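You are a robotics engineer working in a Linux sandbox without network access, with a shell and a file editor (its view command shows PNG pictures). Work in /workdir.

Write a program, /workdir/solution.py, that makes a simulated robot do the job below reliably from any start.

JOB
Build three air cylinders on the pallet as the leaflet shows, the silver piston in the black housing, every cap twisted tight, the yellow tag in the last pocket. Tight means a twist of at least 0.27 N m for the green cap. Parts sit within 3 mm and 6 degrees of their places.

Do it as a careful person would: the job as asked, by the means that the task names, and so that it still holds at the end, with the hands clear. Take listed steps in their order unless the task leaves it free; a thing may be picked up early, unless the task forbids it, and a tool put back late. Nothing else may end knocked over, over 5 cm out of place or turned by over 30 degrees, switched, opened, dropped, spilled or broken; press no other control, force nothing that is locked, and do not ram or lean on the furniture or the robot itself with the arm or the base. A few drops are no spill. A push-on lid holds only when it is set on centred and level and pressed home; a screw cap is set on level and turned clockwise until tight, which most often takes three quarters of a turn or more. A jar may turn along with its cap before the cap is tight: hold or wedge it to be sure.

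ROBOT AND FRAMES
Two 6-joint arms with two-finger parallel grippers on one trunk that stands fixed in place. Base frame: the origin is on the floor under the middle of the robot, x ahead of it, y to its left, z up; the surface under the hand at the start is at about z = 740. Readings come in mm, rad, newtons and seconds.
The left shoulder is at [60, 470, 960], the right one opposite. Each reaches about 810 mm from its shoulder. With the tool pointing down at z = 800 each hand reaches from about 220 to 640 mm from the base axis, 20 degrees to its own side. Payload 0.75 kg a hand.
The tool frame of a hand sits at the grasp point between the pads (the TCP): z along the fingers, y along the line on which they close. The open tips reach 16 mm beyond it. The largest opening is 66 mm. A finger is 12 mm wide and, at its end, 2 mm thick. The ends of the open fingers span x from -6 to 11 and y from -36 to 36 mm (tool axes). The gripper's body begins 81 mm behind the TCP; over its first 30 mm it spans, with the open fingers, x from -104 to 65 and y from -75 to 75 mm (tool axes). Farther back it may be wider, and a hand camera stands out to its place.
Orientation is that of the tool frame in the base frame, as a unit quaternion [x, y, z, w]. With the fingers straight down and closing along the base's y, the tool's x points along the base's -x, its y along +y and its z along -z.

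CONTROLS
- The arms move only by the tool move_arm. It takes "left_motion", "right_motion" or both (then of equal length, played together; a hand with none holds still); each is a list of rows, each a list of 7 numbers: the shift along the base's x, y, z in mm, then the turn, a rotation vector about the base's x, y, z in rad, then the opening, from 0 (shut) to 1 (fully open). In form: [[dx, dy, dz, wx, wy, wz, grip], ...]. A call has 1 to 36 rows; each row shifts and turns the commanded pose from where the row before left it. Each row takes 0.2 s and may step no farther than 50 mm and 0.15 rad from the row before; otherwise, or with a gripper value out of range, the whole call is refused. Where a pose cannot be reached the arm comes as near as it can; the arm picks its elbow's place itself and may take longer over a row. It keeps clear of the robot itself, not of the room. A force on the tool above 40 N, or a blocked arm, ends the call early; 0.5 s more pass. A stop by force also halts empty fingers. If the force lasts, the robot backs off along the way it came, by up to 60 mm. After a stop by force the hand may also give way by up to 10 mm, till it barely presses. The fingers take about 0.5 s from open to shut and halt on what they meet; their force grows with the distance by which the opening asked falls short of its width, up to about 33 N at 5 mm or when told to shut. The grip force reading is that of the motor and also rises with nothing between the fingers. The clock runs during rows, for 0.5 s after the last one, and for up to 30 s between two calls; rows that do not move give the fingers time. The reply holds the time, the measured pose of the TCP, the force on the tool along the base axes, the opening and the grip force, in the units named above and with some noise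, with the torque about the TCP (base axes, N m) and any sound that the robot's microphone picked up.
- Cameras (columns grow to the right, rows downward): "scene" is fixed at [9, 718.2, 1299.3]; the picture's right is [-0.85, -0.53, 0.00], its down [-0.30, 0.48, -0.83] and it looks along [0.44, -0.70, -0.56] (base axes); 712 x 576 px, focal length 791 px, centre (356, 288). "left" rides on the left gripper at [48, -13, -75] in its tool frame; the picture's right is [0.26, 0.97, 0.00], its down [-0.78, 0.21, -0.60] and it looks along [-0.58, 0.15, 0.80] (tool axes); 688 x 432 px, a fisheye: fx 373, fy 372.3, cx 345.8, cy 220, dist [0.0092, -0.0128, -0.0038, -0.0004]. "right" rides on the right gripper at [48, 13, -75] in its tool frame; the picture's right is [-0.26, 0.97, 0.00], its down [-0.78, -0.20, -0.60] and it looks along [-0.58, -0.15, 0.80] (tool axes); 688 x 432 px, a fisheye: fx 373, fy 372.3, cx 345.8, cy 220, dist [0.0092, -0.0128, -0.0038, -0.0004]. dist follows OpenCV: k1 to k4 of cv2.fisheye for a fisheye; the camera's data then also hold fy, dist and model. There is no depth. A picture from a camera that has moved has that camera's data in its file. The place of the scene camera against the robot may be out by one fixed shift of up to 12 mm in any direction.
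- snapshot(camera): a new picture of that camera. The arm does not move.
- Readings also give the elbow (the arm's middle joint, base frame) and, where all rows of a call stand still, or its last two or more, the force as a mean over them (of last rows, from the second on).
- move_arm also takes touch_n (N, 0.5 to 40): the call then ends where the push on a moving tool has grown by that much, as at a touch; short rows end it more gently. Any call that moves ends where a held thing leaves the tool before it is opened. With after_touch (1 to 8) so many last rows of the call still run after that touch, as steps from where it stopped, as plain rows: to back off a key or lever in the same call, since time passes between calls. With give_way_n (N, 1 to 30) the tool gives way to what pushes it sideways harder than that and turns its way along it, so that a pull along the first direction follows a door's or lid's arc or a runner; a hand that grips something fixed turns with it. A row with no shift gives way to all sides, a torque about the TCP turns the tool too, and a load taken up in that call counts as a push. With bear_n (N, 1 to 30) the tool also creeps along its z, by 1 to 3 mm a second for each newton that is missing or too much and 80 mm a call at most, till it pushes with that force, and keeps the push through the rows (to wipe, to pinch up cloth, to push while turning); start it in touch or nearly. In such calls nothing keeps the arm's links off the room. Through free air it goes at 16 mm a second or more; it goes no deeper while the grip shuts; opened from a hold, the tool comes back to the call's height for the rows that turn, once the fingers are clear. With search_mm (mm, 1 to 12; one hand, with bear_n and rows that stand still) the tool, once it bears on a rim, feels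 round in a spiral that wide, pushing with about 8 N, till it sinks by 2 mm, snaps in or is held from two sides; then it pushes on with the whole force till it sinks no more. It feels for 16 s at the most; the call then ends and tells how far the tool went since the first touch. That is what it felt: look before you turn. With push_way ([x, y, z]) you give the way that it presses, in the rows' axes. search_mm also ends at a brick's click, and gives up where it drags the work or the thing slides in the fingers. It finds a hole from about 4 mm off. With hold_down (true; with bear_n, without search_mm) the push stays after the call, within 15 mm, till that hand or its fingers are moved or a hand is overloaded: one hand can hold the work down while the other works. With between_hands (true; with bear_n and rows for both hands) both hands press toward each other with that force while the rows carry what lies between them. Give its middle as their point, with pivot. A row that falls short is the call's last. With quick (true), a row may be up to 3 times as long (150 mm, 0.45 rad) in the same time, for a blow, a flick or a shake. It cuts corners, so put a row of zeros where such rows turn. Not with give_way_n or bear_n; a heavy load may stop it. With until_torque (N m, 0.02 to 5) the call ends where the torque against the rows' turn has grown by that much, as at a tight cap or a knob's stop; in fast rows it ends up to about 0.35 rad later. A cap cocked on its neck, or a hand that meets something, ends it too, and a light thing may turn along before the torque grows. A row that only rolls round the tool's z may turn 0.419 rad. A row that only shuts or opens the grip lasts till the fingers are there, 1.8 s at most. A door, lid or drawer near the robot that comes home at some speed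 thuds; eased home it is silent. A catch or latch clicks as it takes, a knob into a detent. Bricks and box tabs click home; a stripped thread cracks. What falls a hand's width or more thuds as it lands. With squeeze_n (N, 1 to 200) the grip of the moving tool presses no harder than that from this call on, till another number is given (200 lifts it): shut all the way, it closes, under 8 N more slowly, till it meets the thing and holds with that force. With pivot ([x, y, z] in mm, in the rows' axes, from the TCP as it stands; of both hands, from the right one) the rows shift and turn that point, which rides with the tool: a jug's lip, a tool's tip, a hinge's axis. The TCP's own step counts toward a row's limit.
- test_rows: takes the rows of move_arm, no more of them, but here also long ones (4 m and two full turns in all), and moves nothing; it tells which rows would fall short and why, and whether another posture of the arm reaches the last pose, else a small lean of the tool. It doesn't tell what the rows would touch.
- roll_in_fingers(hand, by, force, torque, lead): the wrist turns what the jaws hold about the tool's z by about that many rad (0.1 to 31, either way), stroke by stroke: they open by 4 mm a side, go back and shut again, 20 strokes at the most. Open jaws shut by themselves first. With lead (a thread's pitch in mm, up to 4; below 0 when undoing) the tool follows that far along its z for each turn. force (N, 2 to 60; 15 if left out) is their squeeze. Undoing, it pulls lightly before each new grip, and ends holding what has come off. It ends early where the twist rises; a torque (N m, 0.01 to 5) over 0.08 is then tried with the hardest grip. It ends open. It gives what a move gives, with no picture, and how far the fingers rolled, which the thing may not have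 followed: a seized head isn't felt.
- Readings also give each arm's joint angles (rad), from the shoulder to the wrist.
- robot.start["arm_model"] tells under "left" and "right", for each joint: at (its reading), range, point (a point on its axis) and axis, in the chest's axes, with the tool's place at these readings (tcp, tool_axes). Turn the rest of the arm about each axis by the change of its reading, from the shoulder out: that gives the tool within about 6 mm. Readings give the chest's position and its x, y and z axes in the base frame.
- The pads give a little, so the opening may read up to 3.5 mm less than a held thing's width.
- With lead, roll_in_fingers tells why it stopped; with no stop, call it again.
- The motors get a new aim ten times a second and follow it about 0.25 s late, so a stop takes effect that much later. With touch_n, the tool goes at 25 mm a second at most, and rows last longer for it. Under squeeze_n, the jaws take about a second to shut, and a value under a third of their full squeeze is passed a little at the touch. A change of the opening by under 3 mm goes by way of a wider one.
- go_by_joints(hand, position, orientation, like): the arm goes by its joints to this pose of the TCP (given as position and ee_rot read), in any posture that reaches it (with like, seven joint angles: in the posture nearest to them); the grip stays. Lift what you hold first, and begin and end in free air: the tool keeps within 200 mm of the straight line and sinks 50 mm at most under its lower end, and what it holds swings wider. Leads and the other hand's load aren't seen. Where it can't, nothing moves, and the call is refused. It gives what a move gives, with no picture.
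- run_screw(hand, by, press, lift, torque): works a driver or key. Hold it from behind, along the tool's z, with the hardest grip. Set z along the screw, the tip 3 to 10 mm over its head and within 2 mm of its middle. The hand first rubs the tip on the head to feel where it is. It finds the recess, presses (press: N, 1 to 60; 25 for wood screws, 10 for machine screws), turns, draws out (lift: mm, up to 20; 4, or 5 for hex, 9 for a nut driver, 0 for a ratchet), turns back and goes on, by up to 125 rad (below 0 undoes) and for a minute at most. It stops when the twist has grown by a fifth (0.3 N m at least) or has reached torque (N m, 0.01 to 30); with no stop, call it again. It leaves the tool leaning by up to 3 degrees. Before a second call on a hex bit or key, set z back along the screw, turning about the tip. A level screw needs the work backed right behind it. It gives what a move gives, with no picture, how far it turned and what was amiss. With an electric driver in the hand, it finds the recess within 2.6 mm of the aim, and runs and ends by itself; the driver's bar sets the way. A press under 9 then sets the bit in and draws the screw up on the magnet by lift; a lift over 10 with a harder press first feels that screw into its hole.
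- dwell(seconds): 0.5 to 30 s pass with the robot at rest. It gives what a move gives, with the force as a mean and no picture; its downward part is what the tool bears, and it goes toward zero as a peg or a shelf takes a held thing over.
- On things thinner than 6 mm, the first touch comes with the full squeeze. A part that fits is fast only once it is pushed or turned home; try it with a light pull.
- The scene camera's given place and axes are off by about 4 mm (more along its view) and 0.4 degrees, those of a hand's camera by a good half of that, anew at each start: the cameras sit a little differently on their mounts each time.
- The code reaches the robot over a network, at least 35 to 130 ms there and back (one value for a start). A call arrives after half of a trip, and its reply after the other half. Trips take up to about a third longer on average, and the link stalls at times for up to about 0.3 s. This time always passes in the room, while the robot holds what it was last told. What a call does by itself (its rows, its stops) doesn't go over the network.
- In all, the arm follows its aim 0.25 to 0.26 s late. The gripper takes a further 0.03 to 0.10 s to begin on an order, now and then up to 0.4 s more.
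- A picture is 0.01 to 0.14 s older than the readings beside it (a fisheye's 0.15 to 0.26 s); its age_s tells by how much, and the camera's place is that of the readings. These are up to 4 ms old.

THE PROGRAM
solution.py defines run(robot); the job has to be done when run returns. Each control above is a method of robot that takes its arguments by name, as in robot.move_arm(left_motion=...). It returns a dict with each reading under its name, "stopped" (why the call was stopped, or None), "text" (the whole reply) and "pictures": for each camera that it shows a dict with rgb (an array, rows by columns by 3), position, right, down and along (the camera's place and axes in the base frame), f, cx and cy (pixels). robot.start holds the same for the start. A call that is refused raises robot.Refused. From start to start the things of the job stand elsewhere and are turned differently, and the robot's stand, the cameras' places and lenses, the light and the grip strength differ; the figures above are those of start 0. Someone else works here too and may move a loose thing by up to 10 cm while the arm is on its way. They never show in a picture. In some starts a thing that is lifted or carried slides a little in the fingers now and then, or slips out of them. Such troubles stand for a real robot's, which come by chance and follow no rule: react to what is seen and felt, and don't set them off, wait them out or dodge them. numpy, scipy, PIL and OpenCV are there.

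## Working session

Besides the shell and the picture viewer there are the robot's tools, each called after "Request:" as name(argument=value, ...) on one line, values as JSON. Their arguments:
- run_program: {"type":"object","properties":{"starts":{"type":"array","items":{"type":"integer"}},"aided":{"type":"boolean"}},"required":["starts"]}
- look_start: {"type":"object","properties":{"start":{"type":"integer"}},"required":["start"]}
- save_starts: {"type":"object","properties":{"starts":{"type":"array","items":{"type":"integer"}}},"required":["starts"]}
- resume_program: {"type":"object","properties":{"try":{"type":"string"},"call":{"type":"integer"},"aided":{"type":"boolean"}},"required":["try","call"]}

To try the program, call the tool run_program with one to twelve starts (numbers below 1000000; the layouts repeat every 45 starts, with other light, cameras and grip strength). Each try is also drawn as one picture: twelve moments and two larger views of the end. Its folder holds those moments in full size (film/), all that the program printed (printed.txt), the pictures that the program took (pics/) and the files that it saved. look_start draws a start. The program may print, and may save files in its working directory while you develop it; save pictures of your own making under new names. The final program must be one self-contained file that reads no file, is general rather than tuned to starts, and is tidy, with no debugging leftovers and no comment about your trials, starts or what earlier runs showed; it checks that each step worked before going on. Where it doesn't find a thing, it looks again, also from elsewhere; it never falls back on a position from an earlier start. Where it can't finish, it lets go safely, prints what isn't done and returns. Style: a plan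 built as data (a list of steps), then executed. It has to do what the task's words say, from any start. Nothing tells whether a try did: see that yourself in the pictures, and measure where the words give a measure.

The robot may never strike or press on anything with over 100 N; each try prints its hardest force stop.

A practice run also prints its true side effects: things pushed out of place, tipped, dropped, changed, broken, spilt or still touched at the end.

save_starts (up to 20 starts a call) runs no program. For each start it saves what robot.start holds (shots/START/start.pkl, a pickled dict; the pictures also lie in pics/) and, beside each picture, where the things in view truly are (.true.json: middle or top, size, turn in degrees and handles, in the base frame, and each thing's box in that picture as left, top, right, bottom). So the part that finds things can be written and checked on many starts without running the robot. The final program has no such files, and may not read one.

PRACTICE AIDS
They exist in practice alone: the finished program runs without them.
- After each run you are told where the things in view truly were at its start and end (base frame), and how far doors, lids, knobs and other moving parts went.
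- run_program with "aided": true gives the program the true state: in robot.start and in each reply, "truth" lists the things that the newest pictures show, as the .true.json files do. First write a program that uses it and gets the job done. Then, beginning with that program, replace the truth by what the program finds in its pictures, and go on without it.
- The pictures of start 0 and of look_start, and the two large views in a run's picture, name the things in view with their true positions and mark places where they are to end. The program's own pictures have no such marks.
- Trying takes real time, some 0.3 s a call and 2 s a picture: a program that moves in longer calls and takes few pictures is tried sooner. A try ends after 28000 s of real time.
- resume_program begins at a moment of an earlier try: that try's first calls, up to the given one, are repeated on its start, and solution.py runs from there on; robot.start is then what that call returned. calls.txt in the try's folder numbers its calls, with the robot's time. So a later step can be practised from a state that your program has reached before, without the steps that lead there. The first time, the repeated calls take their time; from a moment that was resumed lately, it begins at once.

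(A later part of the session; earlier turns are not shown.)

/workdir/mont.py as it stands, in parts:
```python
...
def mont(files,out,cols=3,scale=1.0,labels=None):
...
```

```bash
cd /workdir && ls && wc -l src/*.py exp.py dev.py && cat src/a_geometry.py src/b_view.py
```

```text
__pycache__
an1.py
an2.py
an3.py
an4.py
an5.py
an6.py
an7.py
an8.py
an9.py
ba.py
base.py
build.sh
cam.py
dev.py
edge.py
exp.py
fing.py
kin.py
lay.py
lib.py
mont.py
pics
runs
shots
solution.py
src
start0
truth.py
v
  101 src/a_geometry.py
  190 src/b_view.py
  163 src/c_arm.py
   96 src/d_pallet.py
   58 exp.py
   44 dev.py
  652 total
"""Builds three air cylinders and sets the data tag on the pallet, in the leaflet's order.

Lengths are in mm and angles in rad. A pose is a 4 x 4 matrix in the base frame.
"""
import itertools
from dataclasses import dataclass, field

import cv2
import numpy as np
from scipy.spatial.transform import Rotation

# ---------------------------------------------------------------------------- geometry

DEG = np.pi / 180
UP = np.array([0.0, 0.0, 1.0])


def turn(vector):
    return Rotation.from_rotvec(np.array(vector, float)).as_matrix()


def turn_of(matrix):
    return Rotation.from_matrix(matrix).as_rotvec()


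def rot_y(angle):
    c, s = np.cos(angle), np.sin(angle)
    return np.array([[c, 0, s], [0, 1, 0], [-s, 0, c]])


def rot_z(angle):
    c, s = np.cos(angle), np.sin(angle)
    return np.array([[c, -s, 0], [s, c, 0], [0, 0, 1]])


def pose(position, axes=np.eye(3)):
    result = np.eye(4)
    result[:3, :3], result[:3, 3] = axes, position
    return result


def inverse(frame):
    return pose(-frame[:3, :3].T @ frame[:3, 3], frame[:3, :3].T)


def carry(frame, points):
    return np.asarray(points, float) @ frame[:3, :3].T + frame[:3, 3]


def nudged(frame, twist):
    """The frame shifted by twist[:3] and turned about its own origin by twist[3:]."""
    return pose(frame[:3, 3] + twist[:3], turn(twist[3:]) @ frame[:3, :3])


def shifted(frame, shift):
    return pose(frame[:3, 3] + shift, frame[:3, :3])


def spun(frame, centre, angle):
    """The frame turned about the vertical through centre."""
    return pose(centre + rot_z(angle) @ (frame[:3, 3] - centre), rot_z(angle) @ frame[:3, :3])


def twist_between(start, end):
    return np.r_[end[:3, 3] - start[:3, 3], turn_of(end[:3, :3] @ start[:3, :3].T)]


def norm(vectors):
    return np.linalg.norm(vectors, axis=-1)


def unit(vectors):
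    return vectors / np.maximum(norm(vectors), 1e-9)[..., None]


def wrap(angle, period=2 * np.pi):
    return (angle + period / 2) % period - period / 2


def tilt_of(frame):
    return np.arccos(np.clip(frame[2, 2], -1, 1))


def yaw_of(frame):
    return np.arctan2(frame[1, 0], frame[0, 0])


def tool_axes(heading, lean):
    """Fingers down and closing level, their tips leaning forward along the heading."""
    return rot_z(heading) @ rot_y(-lean) @ np.diag([-1.0, 1.0, -1.0])


def heading_and_lean(tool):
    heading = np.arctan2(-tool[0, 1], tool[1, 1])
    return heading, np.arctan2(tool[:3, 2] @ rot_z(heading)[:, 0], -tool[2, 2])


class Setback(Exception):
    """A step did not work out and may be tried again."""


# ---------------------------------------------------------------------------- pictures

class View:
    """A picture with the pose of its camera, and the pixels that the fingers leave free."""

    def __init__(self, picture):
        self.rgb = np.asarray(picture["rgb"])
        axes = np.array([picture["right"], picture["down"], picture["along"]], float).T
        self.camera = pose(picture["position"], Rotation.from_matrix(axes).as_matrix())
        self.focal = np.array([picture["f"], picture.get("fy", picture["f"])])
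        self.centre = np.array([picture["cx"], picture["cy"]])
        self.dist = picture.get("dist")
        self.free = np.ones(self.rgb.shape[:2], bool)
        smooth = cv2.GaussianBlur(self.rgb.astype(np.float32), (0, 0), 0.7)
        self.colour = smooth / np.percentile(smooth.mean(2), 75)

    @property
    def eye(self):
        return self.camera[:3, 3]

    def bend(self, angle):
        return 1 + angle ** 2 * np.polyval(self.dist[::-1], angle ** 2)

    def project(self, points):
        local = (np.asarray(points, float) - self.eye) @ self.camera[:3, :3]
        if self.dist is None:
            return local[..., :2] / local[..., 2:] * self.focal + self.centre
        radius = norm(local[..., :2]) + 1e-9
        angle = np.minimum(np.arctan2(radius, local[..., 2]), 1.3)
        return local[..., :2] * (angle * self.bend(angle) / radius)[..., None] * self.focal + self.centre

    def rays(self, pixels):
        flat = (np.asarray(pixels, float) - self.centre) / self.focal
        depth = np.ones(flat.shape[:-1])
        if self.dist is not None:
            angle = radius = norm(flat) + 1e-9
            for _ in range(6):
                angle = radius / self.bend(angle)
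            depth = radius / np.tan(angle)
        return unit(np.concatenate([flat, depth[..., None]], -1)) @ self.camera[:3, :3].T

    def on_level(self, pixels, height):
        rays = self.rays(pixels)
        return self.eye + rays * ((height - self.eye[2]) / np.minimum(rays[..., 2], -1e-3))[..., None]

    def shows(self, pixels, border=4):
        rows, columns = self.free.shape
        u, v = np.clip(pixels[..., 0], 0, columns - 1), np.clip(pixels[..., 1], 0, rows - 1)
        inside = (u >= border) & (u < columns - border) & (v >= border) & (v < rows - border)
        return inside & self.free[v.astype(int), u.astype(int)]

    def hide(self, corners, margin=0):
        """Marks the pixels behind the convex body with these corners as hidden."""
        share = np.linspace(0, 1, 7)[:, None, None, None]
        points = (corners[:, None] * share + corners[None] * (1 - share)).reshape(-1, 3)
        hull = cv2.convexHull(np.round(self.project(points)).astype(np.int32))
        hidden = np.zeros(self.free.shape, np.uint8)
        cv2.fillConvexPoly(hidden, hull, 1)
        cv2.polylines(hidden, [hull], True, 1, 2 * margin + 1)
        self.free = self.free & (hidden == 0)

    def pixels_per_mm(self, point):
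        return self.focal[0] / norm(point - self.eye)

    def channel(self, name):
        red, green, blue = cv2.split(self.colour)
        if name == "light":
            return np.log((red + green + blue) / 3 + 0.12)
        if name == "red":
            return np.log(red + 0.12)
        if name == "green":
            return 2.5 * (green - (red + blue) / 2)
        return 2.5 * (red - blue) / (red + blue + 0.25)


def sample(image, pixels):
    """The image's values at these pixels, interpolated."""
    flat = pixels.reshape(-1, 2).astype(np.float32)
    grid = np.pad(flat, ((0, -len(flat) % 1000), (0, 0))).reshape(-1, 1000, 2)
    values = cv2.remap(image, grid, None, cv2.INTER_LINEAR, borderMode=cv2.BORDER_REPLICATE)
    return values.reshape(-1, *image.shape[2:])[:len(flat)].reshape(pixels.shape[:-1] + image.shape[2:])


# An outline is an array of edge points, each with its place, its direction along the edge
# and the direction in which the picture gets brighter across it.

def circle(radius, height, brighter, centre=(0, 0), count=48):
    """A level circle that is brighter outside (+1) or inside (-1)."""
    angle = np.linspace(0, 2 * np.pi, count, endpoint=False)
    outward = np.stack([np.cos(angle), np.sin(angle), 0 * angle], 1)
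    return np.stack([radius * outward + [*centre, height], np.cross(UP, outward), brighter * outward], 1)


def line(start, end, brighter, count):
    start, end = np.array(start, float), np.array(end, float)
    places = start + np.linspace(0.1, 0.9, count)[:, None] * (end - start)
    return np.stack([places, np.tile(unit(end - start), (count, 1)), np.tile(brighter, (count, 1))], 1)


def projected_outline(view, outline, frame):
    """Places, pixels and pixel normals of the outline's points that the view shows."""
    places = carry(frame, outline[:, 0])
    pixels = view.project(places)
    along = view.project(places + 0.1 * outline[:, 1] @ frame[:3, :3].T) - pixels
    across = view.project(places + 0.1 * outline[:, 2] @ frame[:3, :3].T) - pixels
    normals = unit(along[:, ::-1] * [1, -1])
    normals *= np.sign(np.sum(normals * across, 1))[:, None]
    shown = view.shows(pixels)
    return places[shown], pixels[shown], normals[shown]


def nearest_edges(image, pixels, normals, reach, signed):
    """Offset along each normal, and strength, of the best edge within reach pixels."""
    steps = np.arange(-np.ceil(reach) - 1, np.ceil(reach) + 1.1, 0.5)
    lanes = pixels[:, None] + normals[:, None] * steps[:, None]
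    aside = normals[:, None, ::-1] * [1, -1]
    profile = sum(sample(image, lanes + k * aside) for k in (-1, 0, 1)) / 3
    slope, steps = profile[:, 2:] - profile[:, :-2], steps[1:-1]
    slope = slope if signed else abs(slope)
    before, at, after = slope[:, :-2], slope[:, 1:-1], slope[:, 2:]
    peaks = np.where((at >= before) & (at >= after), at, 0)
    best = np.argmax(np.sqrt(np.maximum(peaks, 0)) * (1 - 0.4 * (steps[1:-1] / reach) ** 2), 1)
    before, at, after, strength = (a[np.arange(len(best)), best] for a in (before, at, after, peaks))
    return steps[1:-1][best] + 0.25 * (before - after) / np.minimum(before - 2 * at + after, -1e-6), strength


@dataclass
class Fit:
    frame: np.ndarray
    covariance: np.ndarray
    matched: int = 0
    shown: int = 0

    @property
    def share(self):
        return self.matched / max(self.shown, 1)


def spread(*deviations):
    return np.diag(np.square(deviations, dtype=float))


def fit_outline(views, outline_at, expected, covariance, reaches, channel="light",
                start=None, signed=True, faint=0.015, noise=0.8):
    """The pose near the expected one at which the outline lies on the edges of the views.

    outline_at gives the outline as it is seen from a point of the thing's own frame.
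    """
    images = [view.channel(channel) for view in views]
    fit = Fit(expected if start is None else start, covariance)
    prior = np.linalg.inv(covariance)
    for reach in reaches:
        slopes, misses, shown = [np.zeros((0, 6))], [np.zeros(0)], 0
        for view, image in zip(views, images):
            outline = outline_at(carry(inverse(fit.frame), view.eye))
            places, pixels, normals = projected_outline(view, outline, fit.frame)
            if len(places):
                offset, strength = nearest_edges(image, pixels, normals, reach, signed)
                slope = np.stack([np.sum((view.project(places + 0.01 * axis) - pixels) * normals, 1)
                                  for axis in np.eye(3)], 1) / 0.01
                slopes.append(np.c_[slope, np.cross(places - fit.frame[:3, 3], slope)][strength > faint])
                misses.append(offset[strength > faint])
                shown += len(places)
        slopes, misses = np.concatenate(slopes), np.concatenate(misses)
        step, so_far = np.zeros(6), twist_between(expected, fit.frame)
        for width in np.array([3, 2, 1.4, 1, 1]) * max(0.5, reach / 6):
            weights = 1 / (1 + ((misses - slopes @ step) / width) ** 2) ** 2 / (noise * max(1, reach / 3)) ** 2
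            information = (slopes.T * weights) @ slopes + prior
            step = np.linalg.solve(information, (slopes.T * weights) @ misses - prior @ so_far)
        matched = int(np.sum(abs(misses - slopes @ step) < 0.8))
        fit = Fit(nudged(fit.frame, step), np.linalg.inv(information), matched, shown)
    return fit


def slide_outline(view, outline_at, expected, reach, channel="light", signed=True, cap=0.08):
    """The level shift of the pose, up to reach mm, at which the outline meets most edges."""
    outline = outline_at(carry(inverse(expected), view.eye))
    places, _, normals = projected_outline(view, outline, expected)
    if not len(places):
        return expected
    step = max(1.2 / view.pixels_per_mm(expected[:3, 3]), reach / 20)
    ticks = np.arange(-reach, reach + step / 2, step)
    shifts = np.array([(x, y, 0) for x in ticks for y in ticks])
    pixels = view.project(places + shifts[:, None])
    image = cv2.GaussianBlur(view.channel(channel), (0, 0), 0.6 * step * view.pixels_per_mm(expected[:3, 3]))
    slope = sample(image, pixels + 0.7 * normals) - sample(image, pixels - 0.7 * normals)
    slope = slope if signed else abs(slope)
    return shifted(expected, shifts[np.argmax(np.sum(np.tanh(slope / cap) * view.shows(pixels), 1))])
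```

```bash
cd /workdir && cat src/c_arm.py src/d_pallet.py
```

```text
# ---------------------------------------------------------------------------- the arms

UPPER_ARM, FOREARM, HAND, ELBOW_OFFSET = 305.85, 300.0, 199.8, 0.196
JOINT_LOW = np.array([-3.0, -1.75, 0.42, -2.9, 0.2, -2.95])
JOINT_HIGH = np.array([3.0, 1.21, 3.0, 2.9, 2.15, 2.95])
JOINT_PLAY = np.array([2.0, 16.0, 8.0, 4.0, 4.0, 3.5]) / 1000
MAX_OPENING = 66.0
TIP = np.array([3.0, 0.0, 16.0])

# One finger, from its pad outward: the corners of its body and the lines of its silhouette.
FINGER_BODY = np.array([[8.6, 0, 16.6], [8.6, 2.3, 16.6], [-1.4, -0.3, 16.6], [-1.4, 2.3, 16.6],
                        [17, 0, -25], [16, 18, -20], [-16, 0, -25], [-16, 18, -20]])
FINGER_ROOT = np.array([[15, 0, -24], [16, 18, -22], [-16, 0, -22], [-16, 18, -22], [22, 3, -38], [23, 30, -36],
                        [-24, 0, -58], [-24, 30, -58], [25, 0, -58], [25, 30, -58]])
FINGER_LINES = [([5.22, -0.24, 16.55], [-1.18, -0.26, 16.55], [0, -1, 1], 8),
                ([-1.18, -0.26, 16.55], [-15.9, 3.78, -24.45], [-0.3, -1, 0], 20),
                ([8.44, 2.22, 16.55], [15.83, 17.14, -19.45], [1, 0.5, 1], 20)]


def on_both_fingers(points, opening):
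    return [(np.asarray(points) + [0, opening / 2, 0]) * [1, side, 1] for side in (1, -1)]


def finger_outline(opening):
    outline = np.concatenate([line(*edge) for edge in FINGER_LINES])
    outline[:, 0, 1] += opening / 2
    return np.concatenate([outline, outline * [1, -1, 1]])


class Arm:
    """One arm: its kinematics, its readings and moves that allow for the friction in its joints."""

    def __init__(self, robot, name):
        self.robot, self.name = robot, name
        self.side = 1 if name == "left" else -1
        self.shoulder = np.add(robot.start["chest position"], robot.start["arm_model"][name]["point"][1])
        self.errors = np.zeros(12)
        self.take_reading(robot.start)
        self.mount = inverse(self.read) @ View(robot.start["pictures"][name]).camera
        self.command = self.read
        self.grip = min(1.0, self.opening / MAX_OPENING)

    def take_reading(self, reply):
        self.read = pose(reply[self.name + "_position"], Rotation.from_quat(reply[self.name + "_ee_rot"]).as_matrix())
        self.joints = np.delete(reply[self.name + "_joint angles"], 2)
        self.opening = reply[self.name + "_grip_width"]
        self.force = np.array(reply[self.name + "_force"])
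        self.moment = np.array(reply[self.name + "_moment"])

    def forward(self, joints):
        base = rot_z(-self.side * joints[0])
        forearm = base @ rot_y(joints[1] + joints[2])
        wrist = self.shoulder + UPPER_ARM * base @ rot_y(joints[1] + ELBOW_OFFSET)[:, 2] + FOREARM * forearm[:, 2]
        axes = forearm @ rot_z(-self.side * joints[3]) @ rot_y(joints[4]) @ rot_z(-self.side * joints[5])
        return pose(wrist + HAND * axes[:, 2], axes)

    def backward(self, tool):
        """The joints, elbow up, that bring the tool nearest to this pose."""
        wrist = tool[:3, 3] - HAND * tool[:3, 2] - self.shoulder
        bend = np.arccos(np.clip((wrist @ wrist - UPPER_ARM ** 2 - FOREARM ** 2) / (2 * UPPER_ARM * FOREARM), -1, 1))
        swing = np.arctan2(wrist[1], wrist[0])
        raised = np.arctan2(norm(wrist[:2]), wrist[2]) - np.arctan2(FOREARM * np.sin(bend),
                                                                    UPPER_ARM + FOREARM * np.cos(bend))
        rest = (rot_z(swing) @ rot_y(raised + bend)).T @ tool[:3, :3]
        return np.array([-self.side * swing, raised - ELBOW_OFFSET, bend + ELBOW_OFFSET,
                         -self.side * np.arctan2(rest[1, 2], rest[0, 2]), np.arccos(np.clip(rest[2, 2], -1, 1)),
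                         -self.side * np.arctan2(rest[2, 1], -rest[2, 0])])

    def correction(self, joints, errors=None):
        """What turns a read pose into the true one, given the errors of the joints and of the shoulder's seat."""
        errors = self.errors if errors is None else errors
        seat = nudged(pose(self.shoulder), errors[6:]) @ pose(-self.shoulder)
        return seat @ self.forward(joints + errors[:6]) @ inverse(self.forward(joints))

    @property
    def tool(self):
        return self.correction(self.joints) @ self.read

    def as_read(self, tool):
        read = tool
        for _ in range(3):
            read = inverse(self.correction(self.backward(read))) @ tool
        return read

    def reaches(self, tool):
        joints = self.backward(inverse(self.correction(self.backward(tool))) @ tool)
        return bool(np.all(joints > JOINT_LOW) and np.all(joints < JOINT_HIGH))

    def bearing(self, point):
        return np.arctan2(point[1] - self.shoulder[1], point[0] - self.shoulder[0])

    def send(self, commands, rest=0, **options):
        """Moves the commanded pose through these poses, one row each. Returns why it stopped, if it did."""
        rows = []
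        for command in list(commands) + [None] * rest:
            step = np.zeros(6) if command is None else twist_between(self.command, command)
            rows.append([*map(float, step), float(self.grip)])
            self.command = self.command if command is None else command
        for first in range(0, len(rows), 36):
            reply = self.robot.move_arm(**{self.name + "_motion": rows[first:first + 36]}, **options)
            self.take_reading(reply)
            if reply["stopped"]:
                self.command = self.read
                return reply["stopped"]
        return None

    def leg(self, start, end, step, swing=0.14):
        """Poses from start to end, at most step mm and swing rad apart, along a straight line."""
        twist = twist_between(start, end)
        count = int(max(1, np.ceil(norm(twist[:3]) / step), np.ceil(norm(twist[3:]) / swing)))
        return [nudged(start, twist * k / count) for k in range(1, count + 1)]

    def move(self, *tools, step=40.0, rest=0):
        """Goes through free air by these true poses, leading each joint by its play."""
        joints, commands = self.backward(self.read), [self.command]
        for tool in tools:
            lead = np.clip(self.backward(commands[-1]) - joints, -JOINT_PLAY, JOINT_PLAY)
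            wanted = self.backward(self.as_read(tool))
            share = np.clip((wanted - joints) / (0.25 * JOINT_PLAY), -1, 1)
            lead = lead * (1 - abs(share)) + JOINT_PLAY * share
            commands += self.leg(commands[-1], self.forward(wanted + lead), step)
            joints = wanted
        stopped = self.send(commands[1:], rest)
        joints = self.backward(self.read)
        self.command = self.forward(joints + np.clip(self.backward(self.command) - joints, -JOINT_PLAY, JOINT_PLAY))
        if stopped:
            raise Setback(f"the {self.name} arm was stopped: {stopped}")

    def push(self, *shifts, step=3.0, rest=0):
        """Shifts the command itself, so that the soft arm presses on what it touches."""
        commands = [self.command]
        for shift in shifts:
            commands += self.leg(commands[-1], shifted(commands[-1], shift), step)
        return self.send(commands[1:], rest)

    def set_opening(self, opening, **options):
        self.grip = float(np.clip(opening / MAX_OPENING, 0, 1))
        return self.send([], rest=1, **options)

    def look(self):
        """A picture by the hand's camera, placed by the calibrated arm, with the fingers hidden."""
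        view = View(self.robot.snapshot(camera=self.name)["pictures"][self.name])
        view.camera = self.tool @ self.mount
        return view

    def hide_fingers(self, view, margin=4):
        for body in on_both_fingers(FINGER_BODY, self.opening) + on_both_fingers(FINGER_ROOT, self.opening):
            view.hide(carry(self.tool, body), margin)

    def find_fingers(self, views):
        """Works out how the camera truly sits on the hand from the open fingers in its pictures."""
        view = views[-1]
        kept = view.camera, view.colour, view.free
        view.camera, view.free = self.mount, np.ones_like(view.free)
        view.colour = np.max([other.colour for other in views], axis=0)
        fit = fit_outline([view], lambda eye: finger_outline(self.opening), np.eye(4),
                          spread(3, 3, 3, 0.003, 0.003, 0.003), (30, 20, 12, 7, 4, 3), faint=0.12)
        view.camera, view.colour, view.free = kept
        if fit.share > 0.6:
            self.mount = inverse(fit.frame) @ self.mount
        return fit.share > 0.6


# ---------------------------------------------------------------------------- the pallet

TABLE, PALLET_TOP, POCKET_DEPTH = 740.0, 775.0, 2.5
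POCKET_RADIUS, POCKET_X, POCKET_Y = 20.68, 59.42, 35.03
LABEL_Y, LABEL_HALF = -47.95, (25.1, 6.6)

# The leaflet's pockets, as seen from the pallet's label.
POCKETS = {"back left": (-POCKET_X, POCKET_Y), "back right": (POCKET_X, POCKET_Y),
           "front right": (POCKET_X, -POCKET_Y), "front left": (-POCKET_X, -POCKET_Y)}


def pallet_outline(pockets):
    x, y = LABEL_HALF
    edges = [circle(POCKET_RADIUS, 0, 1, POCKETS[name], 40) for name in pockets]
    for side in (1, -1):
        edges.append(line([-x, LABEL_Y + side * y, 0.7], [x, LABEL_Y + side * y, 0.7], [0, -side, 0], 14))
        edges.append(line([side * x, LABEL_Y - y, 0.7], [side * x, LABEL_Y + y, 0.7], [-side, 0, 0], 5))
    return np.concatenate(edges)


class Calibration:
    """A Kalman filter that learns both arms' errors and the pallet's pose from views of the pallet.

    An arm has lasting errors in its joints and seat, and passing ones that change with its posture.
    """

    LASTING = np.r_[np.array([1.0, 0.6, 0.6, 2.5, 1.0, 4.0]) * DEG, 2.0, 2.0, 3.0, [0.3 * DEG] * 3]
    PASSING = np.array([0.05, 0.06, 0.09, 0.15, 0.15, 0.15]) * DEG
    ONE_VIEW = spread(0.15, 0.15, 0.15, 0.001, 0.001, 0.001)

    def __init__(self, arms):
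        self.arms = arms
        self.slots = {arm.name: 3 + 18 * k + np.arange(18) for k, arm in enumerate(arms)}
        self.joints = {arm.name: arm.joints for arm in arms}
        self.state = np.zeros(39)
        self.covariance = spread(1, 1, 1, *self.LASTING, *self.PASSING, *self.LASTING, *self.PASSING)

    @property
    def pallet(self):
        return pose([*self.state[:2], PALLET_TOP], rot_z(self.state[2]))

    def set_pallet(self, frame, shift, swing):
        self.state[:3] = frame[0, 3], frame[1, 3], yaw_of(frame)
        self.covariance[:3], self.covariance[:, :3] = 0, 0
        self.loosen_pallet(shift, swing)

    def loosen_pallet(self, shift, swing):
        self.covariance[:3, :3] += spread(shift, shift, swing)

    def errors(self, arm, state):
        own = state[self.slots[arm.name]]
        return np.r_[own[:6] + own[12:], own[6:12]]

    def follow(self, arm):
        """Lets the passing errors fade by how far the joints have gone since the last view."""
        slots = self.slots[arm.name][12:]
        kept = np.ones(39)
        kept[slots] = np.exp(-abs(arm.joints - self.joints[arm.name]) / 0.6)
        self.joints[arm.name] = arm.joints
        self.state *= kept
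        self.covariance *= np.outer(kept, kept)
        self.covariance[slots, slots] += self.PASSING ** 2 * (1 - kept[slots] ** 2)
        arm.errors = self.errors(arm, self.state)

    def seen_pallet(self, arm, state):
        """Where the pallet would show in the present view if this state were the true one."""
        truly = arm.correction(arm.joints, self.errors(arm, state))
        return arm.correction(arm.joints) @ inverse(truly) @ pose([*state[:2], PALLET_TOP], rot_z(state[2]))

    def learn(self, arm, view, outline, start=None, least=30):
        """Fits the pallet in the view and takes the result in. Returns the fit, or None if it is poor."""
        expected = self.pallet
        slopes = np.stack([twist_between(expected, self.seen_pallet(arm, self.state + 1e-5 * axis)) / 1e-5
                           for axis in np.eye(39)], 1)
        lever = np.eye(6)
        lever[:3, 3:] = np.cross(np.eye(3), expected[:3, 3] - arm.tool[:3, 3]).T
        doubt = slopes @ self.covariance @ slopes.T + lever @ self.ONE_VIEW @ lever.T
        blur = np.sqrt(np.trace(doubt[:3, :3])) * view.pixels_per_mm(expected[:3, 3])
        reaches = [reach for reach in (14, 9, 6) if reach < 4 * blur] + [4, 3, 2.5]
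        fit = fit_outline([view], lambda eye: outline, expected, doubt, reaches, start=start)
        if fit.matched < least or fit.share < 0.5:
            return None
        weight = np.linalg.inv(doubt)
        gain = self.covariance @ slopes.T @ weight
        state = self.state
        for _ in range(3):
            state = self.state + gain @ (twist_between(self.seen_pallet(arm, state), fit.frame)
                                         + slopes @ (state - self.state))
        self.state = state
        self.covariance -= gain @ (doubt - fit.covariance) @ gain.T
        for each in self.arms:
            each.errors = self.errors(each, self.state)
        view.camera = arm.tool @ arm.mount
        return fit
```

```bash
cd /workdir && cat exp.py dev.py build.sh mont.py truth.py; ls runs runs/007_start11 runs/007_start11/pics
```

```text
import sys; sys.path.insert(0,'/workdir')
import dev; from dev import log
REPLAY=None
def housing_outline(bore): return np.concatenate([circle(19.8,0,0*1+1),circle(12,0,-1),circle(bore,0,1)])
def run(robot):
    robot=dev.Rec(robot,REPLAY); L,R=Arm(robot,'left'),Arm(robot,'right'); cal=Calibration([L,R])
    T={}
    for t in robot.start['truth']: T.setdefault(t['name'],[]).append(t)
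    pal=T['assembly pallet'][0]; cal.set_pallet(pose(pal['centre'],rot_z(pal['yaw']*DEG)),1,0.01)
    free=list(POCKETS)
    def at(arm,p,lean,dh=0):
        return pose(np.array(p,float)-tool_axes(arm.bearing(p)+dh*DEG,lean*DEG)@TIP,tool_axes(arm.bearing(p)+dh*DEG,lean*DEG))
    def look(arm,learn=True):
        cal.follow(arm); v=arm.look(); arm.hide_fingers(v)
        if learn:
            f=cal.learn(arm,v,pallet_outline(free)); log(robot.n,'look',arm.name,f and (f.matched,f.shown),cal.state[:3],arm.errors[:6]/DEG,arm.errors[6:9])
        return v
    def state(arm,what=''): log(robot.n,what,arm.name,'tip',carry(arm.tool,TIP),'hl',np.array(heading_and_lean(arm.tool))/DEG,'w',arm.opening,robot.last[arm.name+'_finger_force'],'F',arm.force,'M',arm.moment,robot.last['stopped'])
    def goto(arm,t,n=3,tol=0.4,step=40):
        for i in range(n):
            arm.move(t,step=step); e=twist_between(t,arm.tool)
            if norm(e[:2])<tol and abs(e[2])<2*tol: break
        log(robot.n,'goto',i+1,e[:3],e[3:]/DEG)
    def truth(*names):
        for t in robot.truth:
            if any(n in t['name'] for n in names): log('   truth',t['name'],t['centre'],t.get('yaw'),t.get('tilt'))
    for a in(L,R): a.move(at(a,[280,330*a.side,980],0),rest=1)
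    c=cal.pallet[:3,3]
    for a in(R,L):
        vs=[a.look()]; a.move(at(a,c+[-40,30*a.side,130],10),rest=1); vs.append(a.look()); log(a.find_fingers(vs),a.mount[:3,3])
        look(a)
        for d,l,dh in(([-60,10*a.side,80],15,35*a.side),([-20,50*a.side,70],5,-30*a.side)):
            a.move(at(a,c+d,l,dh),rest=1); look(a)
        if a is R: a.move(at(a,[380,-160,900],20))
    def pick(arm,p,lean,opening,dh=0,**k):
        t=at(arm,p,lean,dh); arm.move(shifted(arm.tool,[0,0,max(0,880-arm.tool[2,3])])); arm.grip=opening/66
        arm.move(shifted(t,[0,0,100]),shifted(t,[0,0,35]),rest=1); look(arm)
        t=at(arm,p,lean,dh); goto(arm,shifted(t,[0,0,12]),1); goto(arm,t,3); look(arm,False); state(arm,'before')
        arm.set_opening(0,**k); state(arm,'shut'); look(arm,False)
        arm.move(shifted(t,[0,0,15]),step=8); arm.move(shifted(t,[0,0,70]),rest=1); state(arm,'lifted'); look(arm,False)
    def place(arm,p,lean,opening,dh=0,press=4,hover=10):
        t=at(arm,p,lean,dh); arm.move(shifted(t,[0,0,50]),shifted(t,[0,0,hover+10]),rest=1); look(arm,False)
        goto(arm,shifted(t,[0,0,hover]),2,step=5); look(arm,False); look(R,False)
        goto(arm,shifted(t,[0,0,hover-4]),3,0.3,step=2)
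        for i in range((hover-4+press)//2): arm.push([0,0,-2],step=1); state(arm,'press')
        look(arm,False); look(R,False)
        if opening:
            arm.set_opening(opening); state(arm,'open'); arm.move(shifted(arm.tool,[0,0,35]),step=10,rest=1); look(arm,False); look(R,False)
    pk=carry(cal.pallet,[*POCKETS['back left'],0]); log('pocket',pk)
    pick(L,[*T['red housing'][0]['centre'][:2],753],10,60); truth('red')
    R.move(at(R,pk+[-12,-62,25],55,10),rest=1)
    place(L,pk+[0,0,13-POCKET_DEPTH],10,55); truth('red','pallet'); free.remove('back left')
    pick(L,[*T['green cap'][0]['centre'][:2],766],10,60); truth('cap')
    place(L,pk+[0,0,25-POCKET_DEPTH],10,0,press=6,hover=14); truth('red','pallet','cap')
    for i in range(14):
        L.send([spun(L.command,pk,-4*DEG*k) for k in(1,2)]); state(L,'twist'); 
        if i%2: look(L,False); truth('red','cap')
    look(R,False); L.set_opening(55); L.move(shifted(L.tool,[0,0,35]),step=10,rest=1); look(L,False); truth('red','cap','pallet')
"""development harness: records calls, can fast-forward through a recorded try"""
import pickle, glob, os, sys, time, numpy as np, cv2
np.set_printoptions(precision=2,suppress=True,linewidth=200)
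_log=None
def log(*a):
    global _log
    if _log is None: _log=open('log.txt','w')
    print(*a,file=_log,flush=True)
def pack(r):
    r=dict(r); r.pop('text',None) if not r.get('stopped') else None
    if r.get('pictures'): r['pictures']={k:{**p,'rgb':cv2.imencode('.png',np.asarray(p['rgb']))[1]} for k,p in r['pictures'].items()}
    return r
def unpack(r):
    r=dict(r); r.setdefault('text','')
    if r.get('pictures'): r['pictures']={k:{**p,'rgb':cv2.imdecode(p['rgb'],1)} for k,p in r['pictures'].items()}
    return r
def records(run):
    out=[]; f=open(f'/workdir/runs/{run}/rec.pkl','rb')
    while True:
        try: out.append(pickle.load(f))
        except Exception: return out
class End(BaseException): pass
class Rec:
    class Refused(Exception): pass
    def __init__(s,robot,replay=None,save=True):
        s.robot=robot; s.n=0; s.f=open('rec.pkl','wb') if save else None; s.old=[]
        if robot is not None: s.Refused=robot.Refused
        if replay: s.old=records(replay[0])[:replay[1]+1]; s.start=unpack(s.old[0][2])
        else: s.start=robot.start
        s.last=s.start; s.truth=s.start.get('truth'); s.put('start',{},s.start)
    def put(s,n,k,r):
        if s.f: pickle.dump((n,k,pack(r)),s.f); s.f.flush()
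    def __getattr__(s,name):
        def call(**k):
            s.n+=1
            if s.n<len(s.old):
                if s.old[s.n][0]!=name: log('REPLAY MISMATCH',s.n,name,s.old[s.n][0]); raise End()
                r=unpack(s.old[s.n][2]); k=s.old[s.n][1]
            elif s.robot is None: raise End()
            else: r=getattr(s.robot,name)(**k)
            s.put(name,k,r); s.truth=r.get('truth',s.truth)
            if 'time' in r: s.last=r
            return r
        return call
#!/bin/bash
# usage: build.sh extra.py  -> solution.py = src + extra
cd /workdir; cat src/*.py $1 > solution.py; cat src/*.py > lib.py
import sys,cv2,numpy as np
def mont(files,out,cols=3,scale=1.0,labels=None):
    ims=[]
    for i,f in enumerate(files):
        im=cv2.imread(f) if isinstance(f,str) else f.copy()
        if scale!=1: im=cv2.resize(im,None,fx=scale,fy=scale,interpolation=cv2.INTER_AREA if scale<1 else cv2.INTER_CUBIC)
        if labels: cv2.putText(im,str(labels[i]),(5,18),0,0.6,(0,255,255),2)
        ims.append(im)
    h=max(i.shape[0] for i in ims); w=max(i.shape[1] for i in ims)
    rows=(len(ims)+cols-1)//cols
    M=np.zeros((rows*h,cols*w,3),np.uint8)
    for i,im in enumerate(ims):
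        M[i//cols*h:i//cols*h+im.shape[0],i%cols*w:i%cols*w+im.shape[1]]=im
    cv2.imwrite(out,M)
def crop(f,cx,cy,r,k=5,gain=1.0,gamma=1.0):
    im=cv2.imread(f) if isinstance(f,str) else f
    im=cv2.copyMakeBorder(im,r,r,r,r,cv2.BORDER_CONSTANT)[int(cy):int(cy)+2*r,int(cx):int(cx)+2*r]
    im=cv2.resize(im,None,fx=k,fy=k,interpolation=cv2.INTER_CUBIC)
    return np.clip(255*(im/255*gain)**gamma,0,255).astype(np.uint8)
import json,pickle,numpy as np
def truth(s):
    out=[]
    for c in ['scene','left','right']:
        for t in json.load(open(f'shots/{s}/pics/000_{c}.true.json'))['things']:
            if not any(o['name']==t['name'] and o['centre']==t['centre'] for o in out): out.append(t)
    return out
def start(s): return pickle.load(open(f'shots/{s}/start.pkl','rb'))
runs:
004_start0
005_start11
005_start56
006_start11
007_start11

runs/007_start11:
calls.txt
film
film.png
log.txt
pics
printed.txt
rec.pkl
solution.py

runs/007_start11/pics:
000_left.json
000_left.png
000_right.json
000_right.png
000_scene.json
000_scene.png
003_right.json
003_right.png
006_right.json
006_right.png
007_right.json
007_right.png
009_right.json
009_right.png
011_right.json
011_right.png
014_left.json
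014_left.png
016_left.json
016_left.png
017_left.json
017_left.png
019_left.json
019_left.png
022_left.json
022_left.png
025_left.json
025_left.png
031_left.json
031_left.png
033_left.json
033_left.png
036_left.json
036_left.png
040_left.json
040_left.png
043_left.json
043_left.png
044_right.json
044_right.png
055_left.json
055_left.png
056_right.json
056_right.png
060_left.json
060_left.png
061_right.json
061_right.png
064_left.json
064_left.png
070_left.json
070_left.png
072_left.json
072_left.png
076_left.json
076_left.png
078_left.json
078_left.png
081_left.json
081_left.png
082_right.json
082_right.png
096_left.json
096_left.png
097_right.json
097_right.png
101_left.json
101_left.png
104_left.json
104_left.png
108_left.json
108_left.png
111_left.json
111_left.png
114_left.json
114_left.png
118_left.json
118_left.png
121_left.json
121_left.png
122_right.json
122_right.png
126_left.json
126_left.png
```

```bash
cd /workdir && python3 -c "
from mont import *
p='runs/007_start11/pics/'
n=['031_left','036_left','043_left','044_right','055_left','056_right']
mont([p+x+'.png' for x in n],'v/a.png',2,1.0,n)
n=['060_left','070_left','076_left','081_left','082_right','097_right']
mont([p+x+'.png' for x in n],'v/b.png',2,1.0,n)
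"
```

```text
(no output)
```

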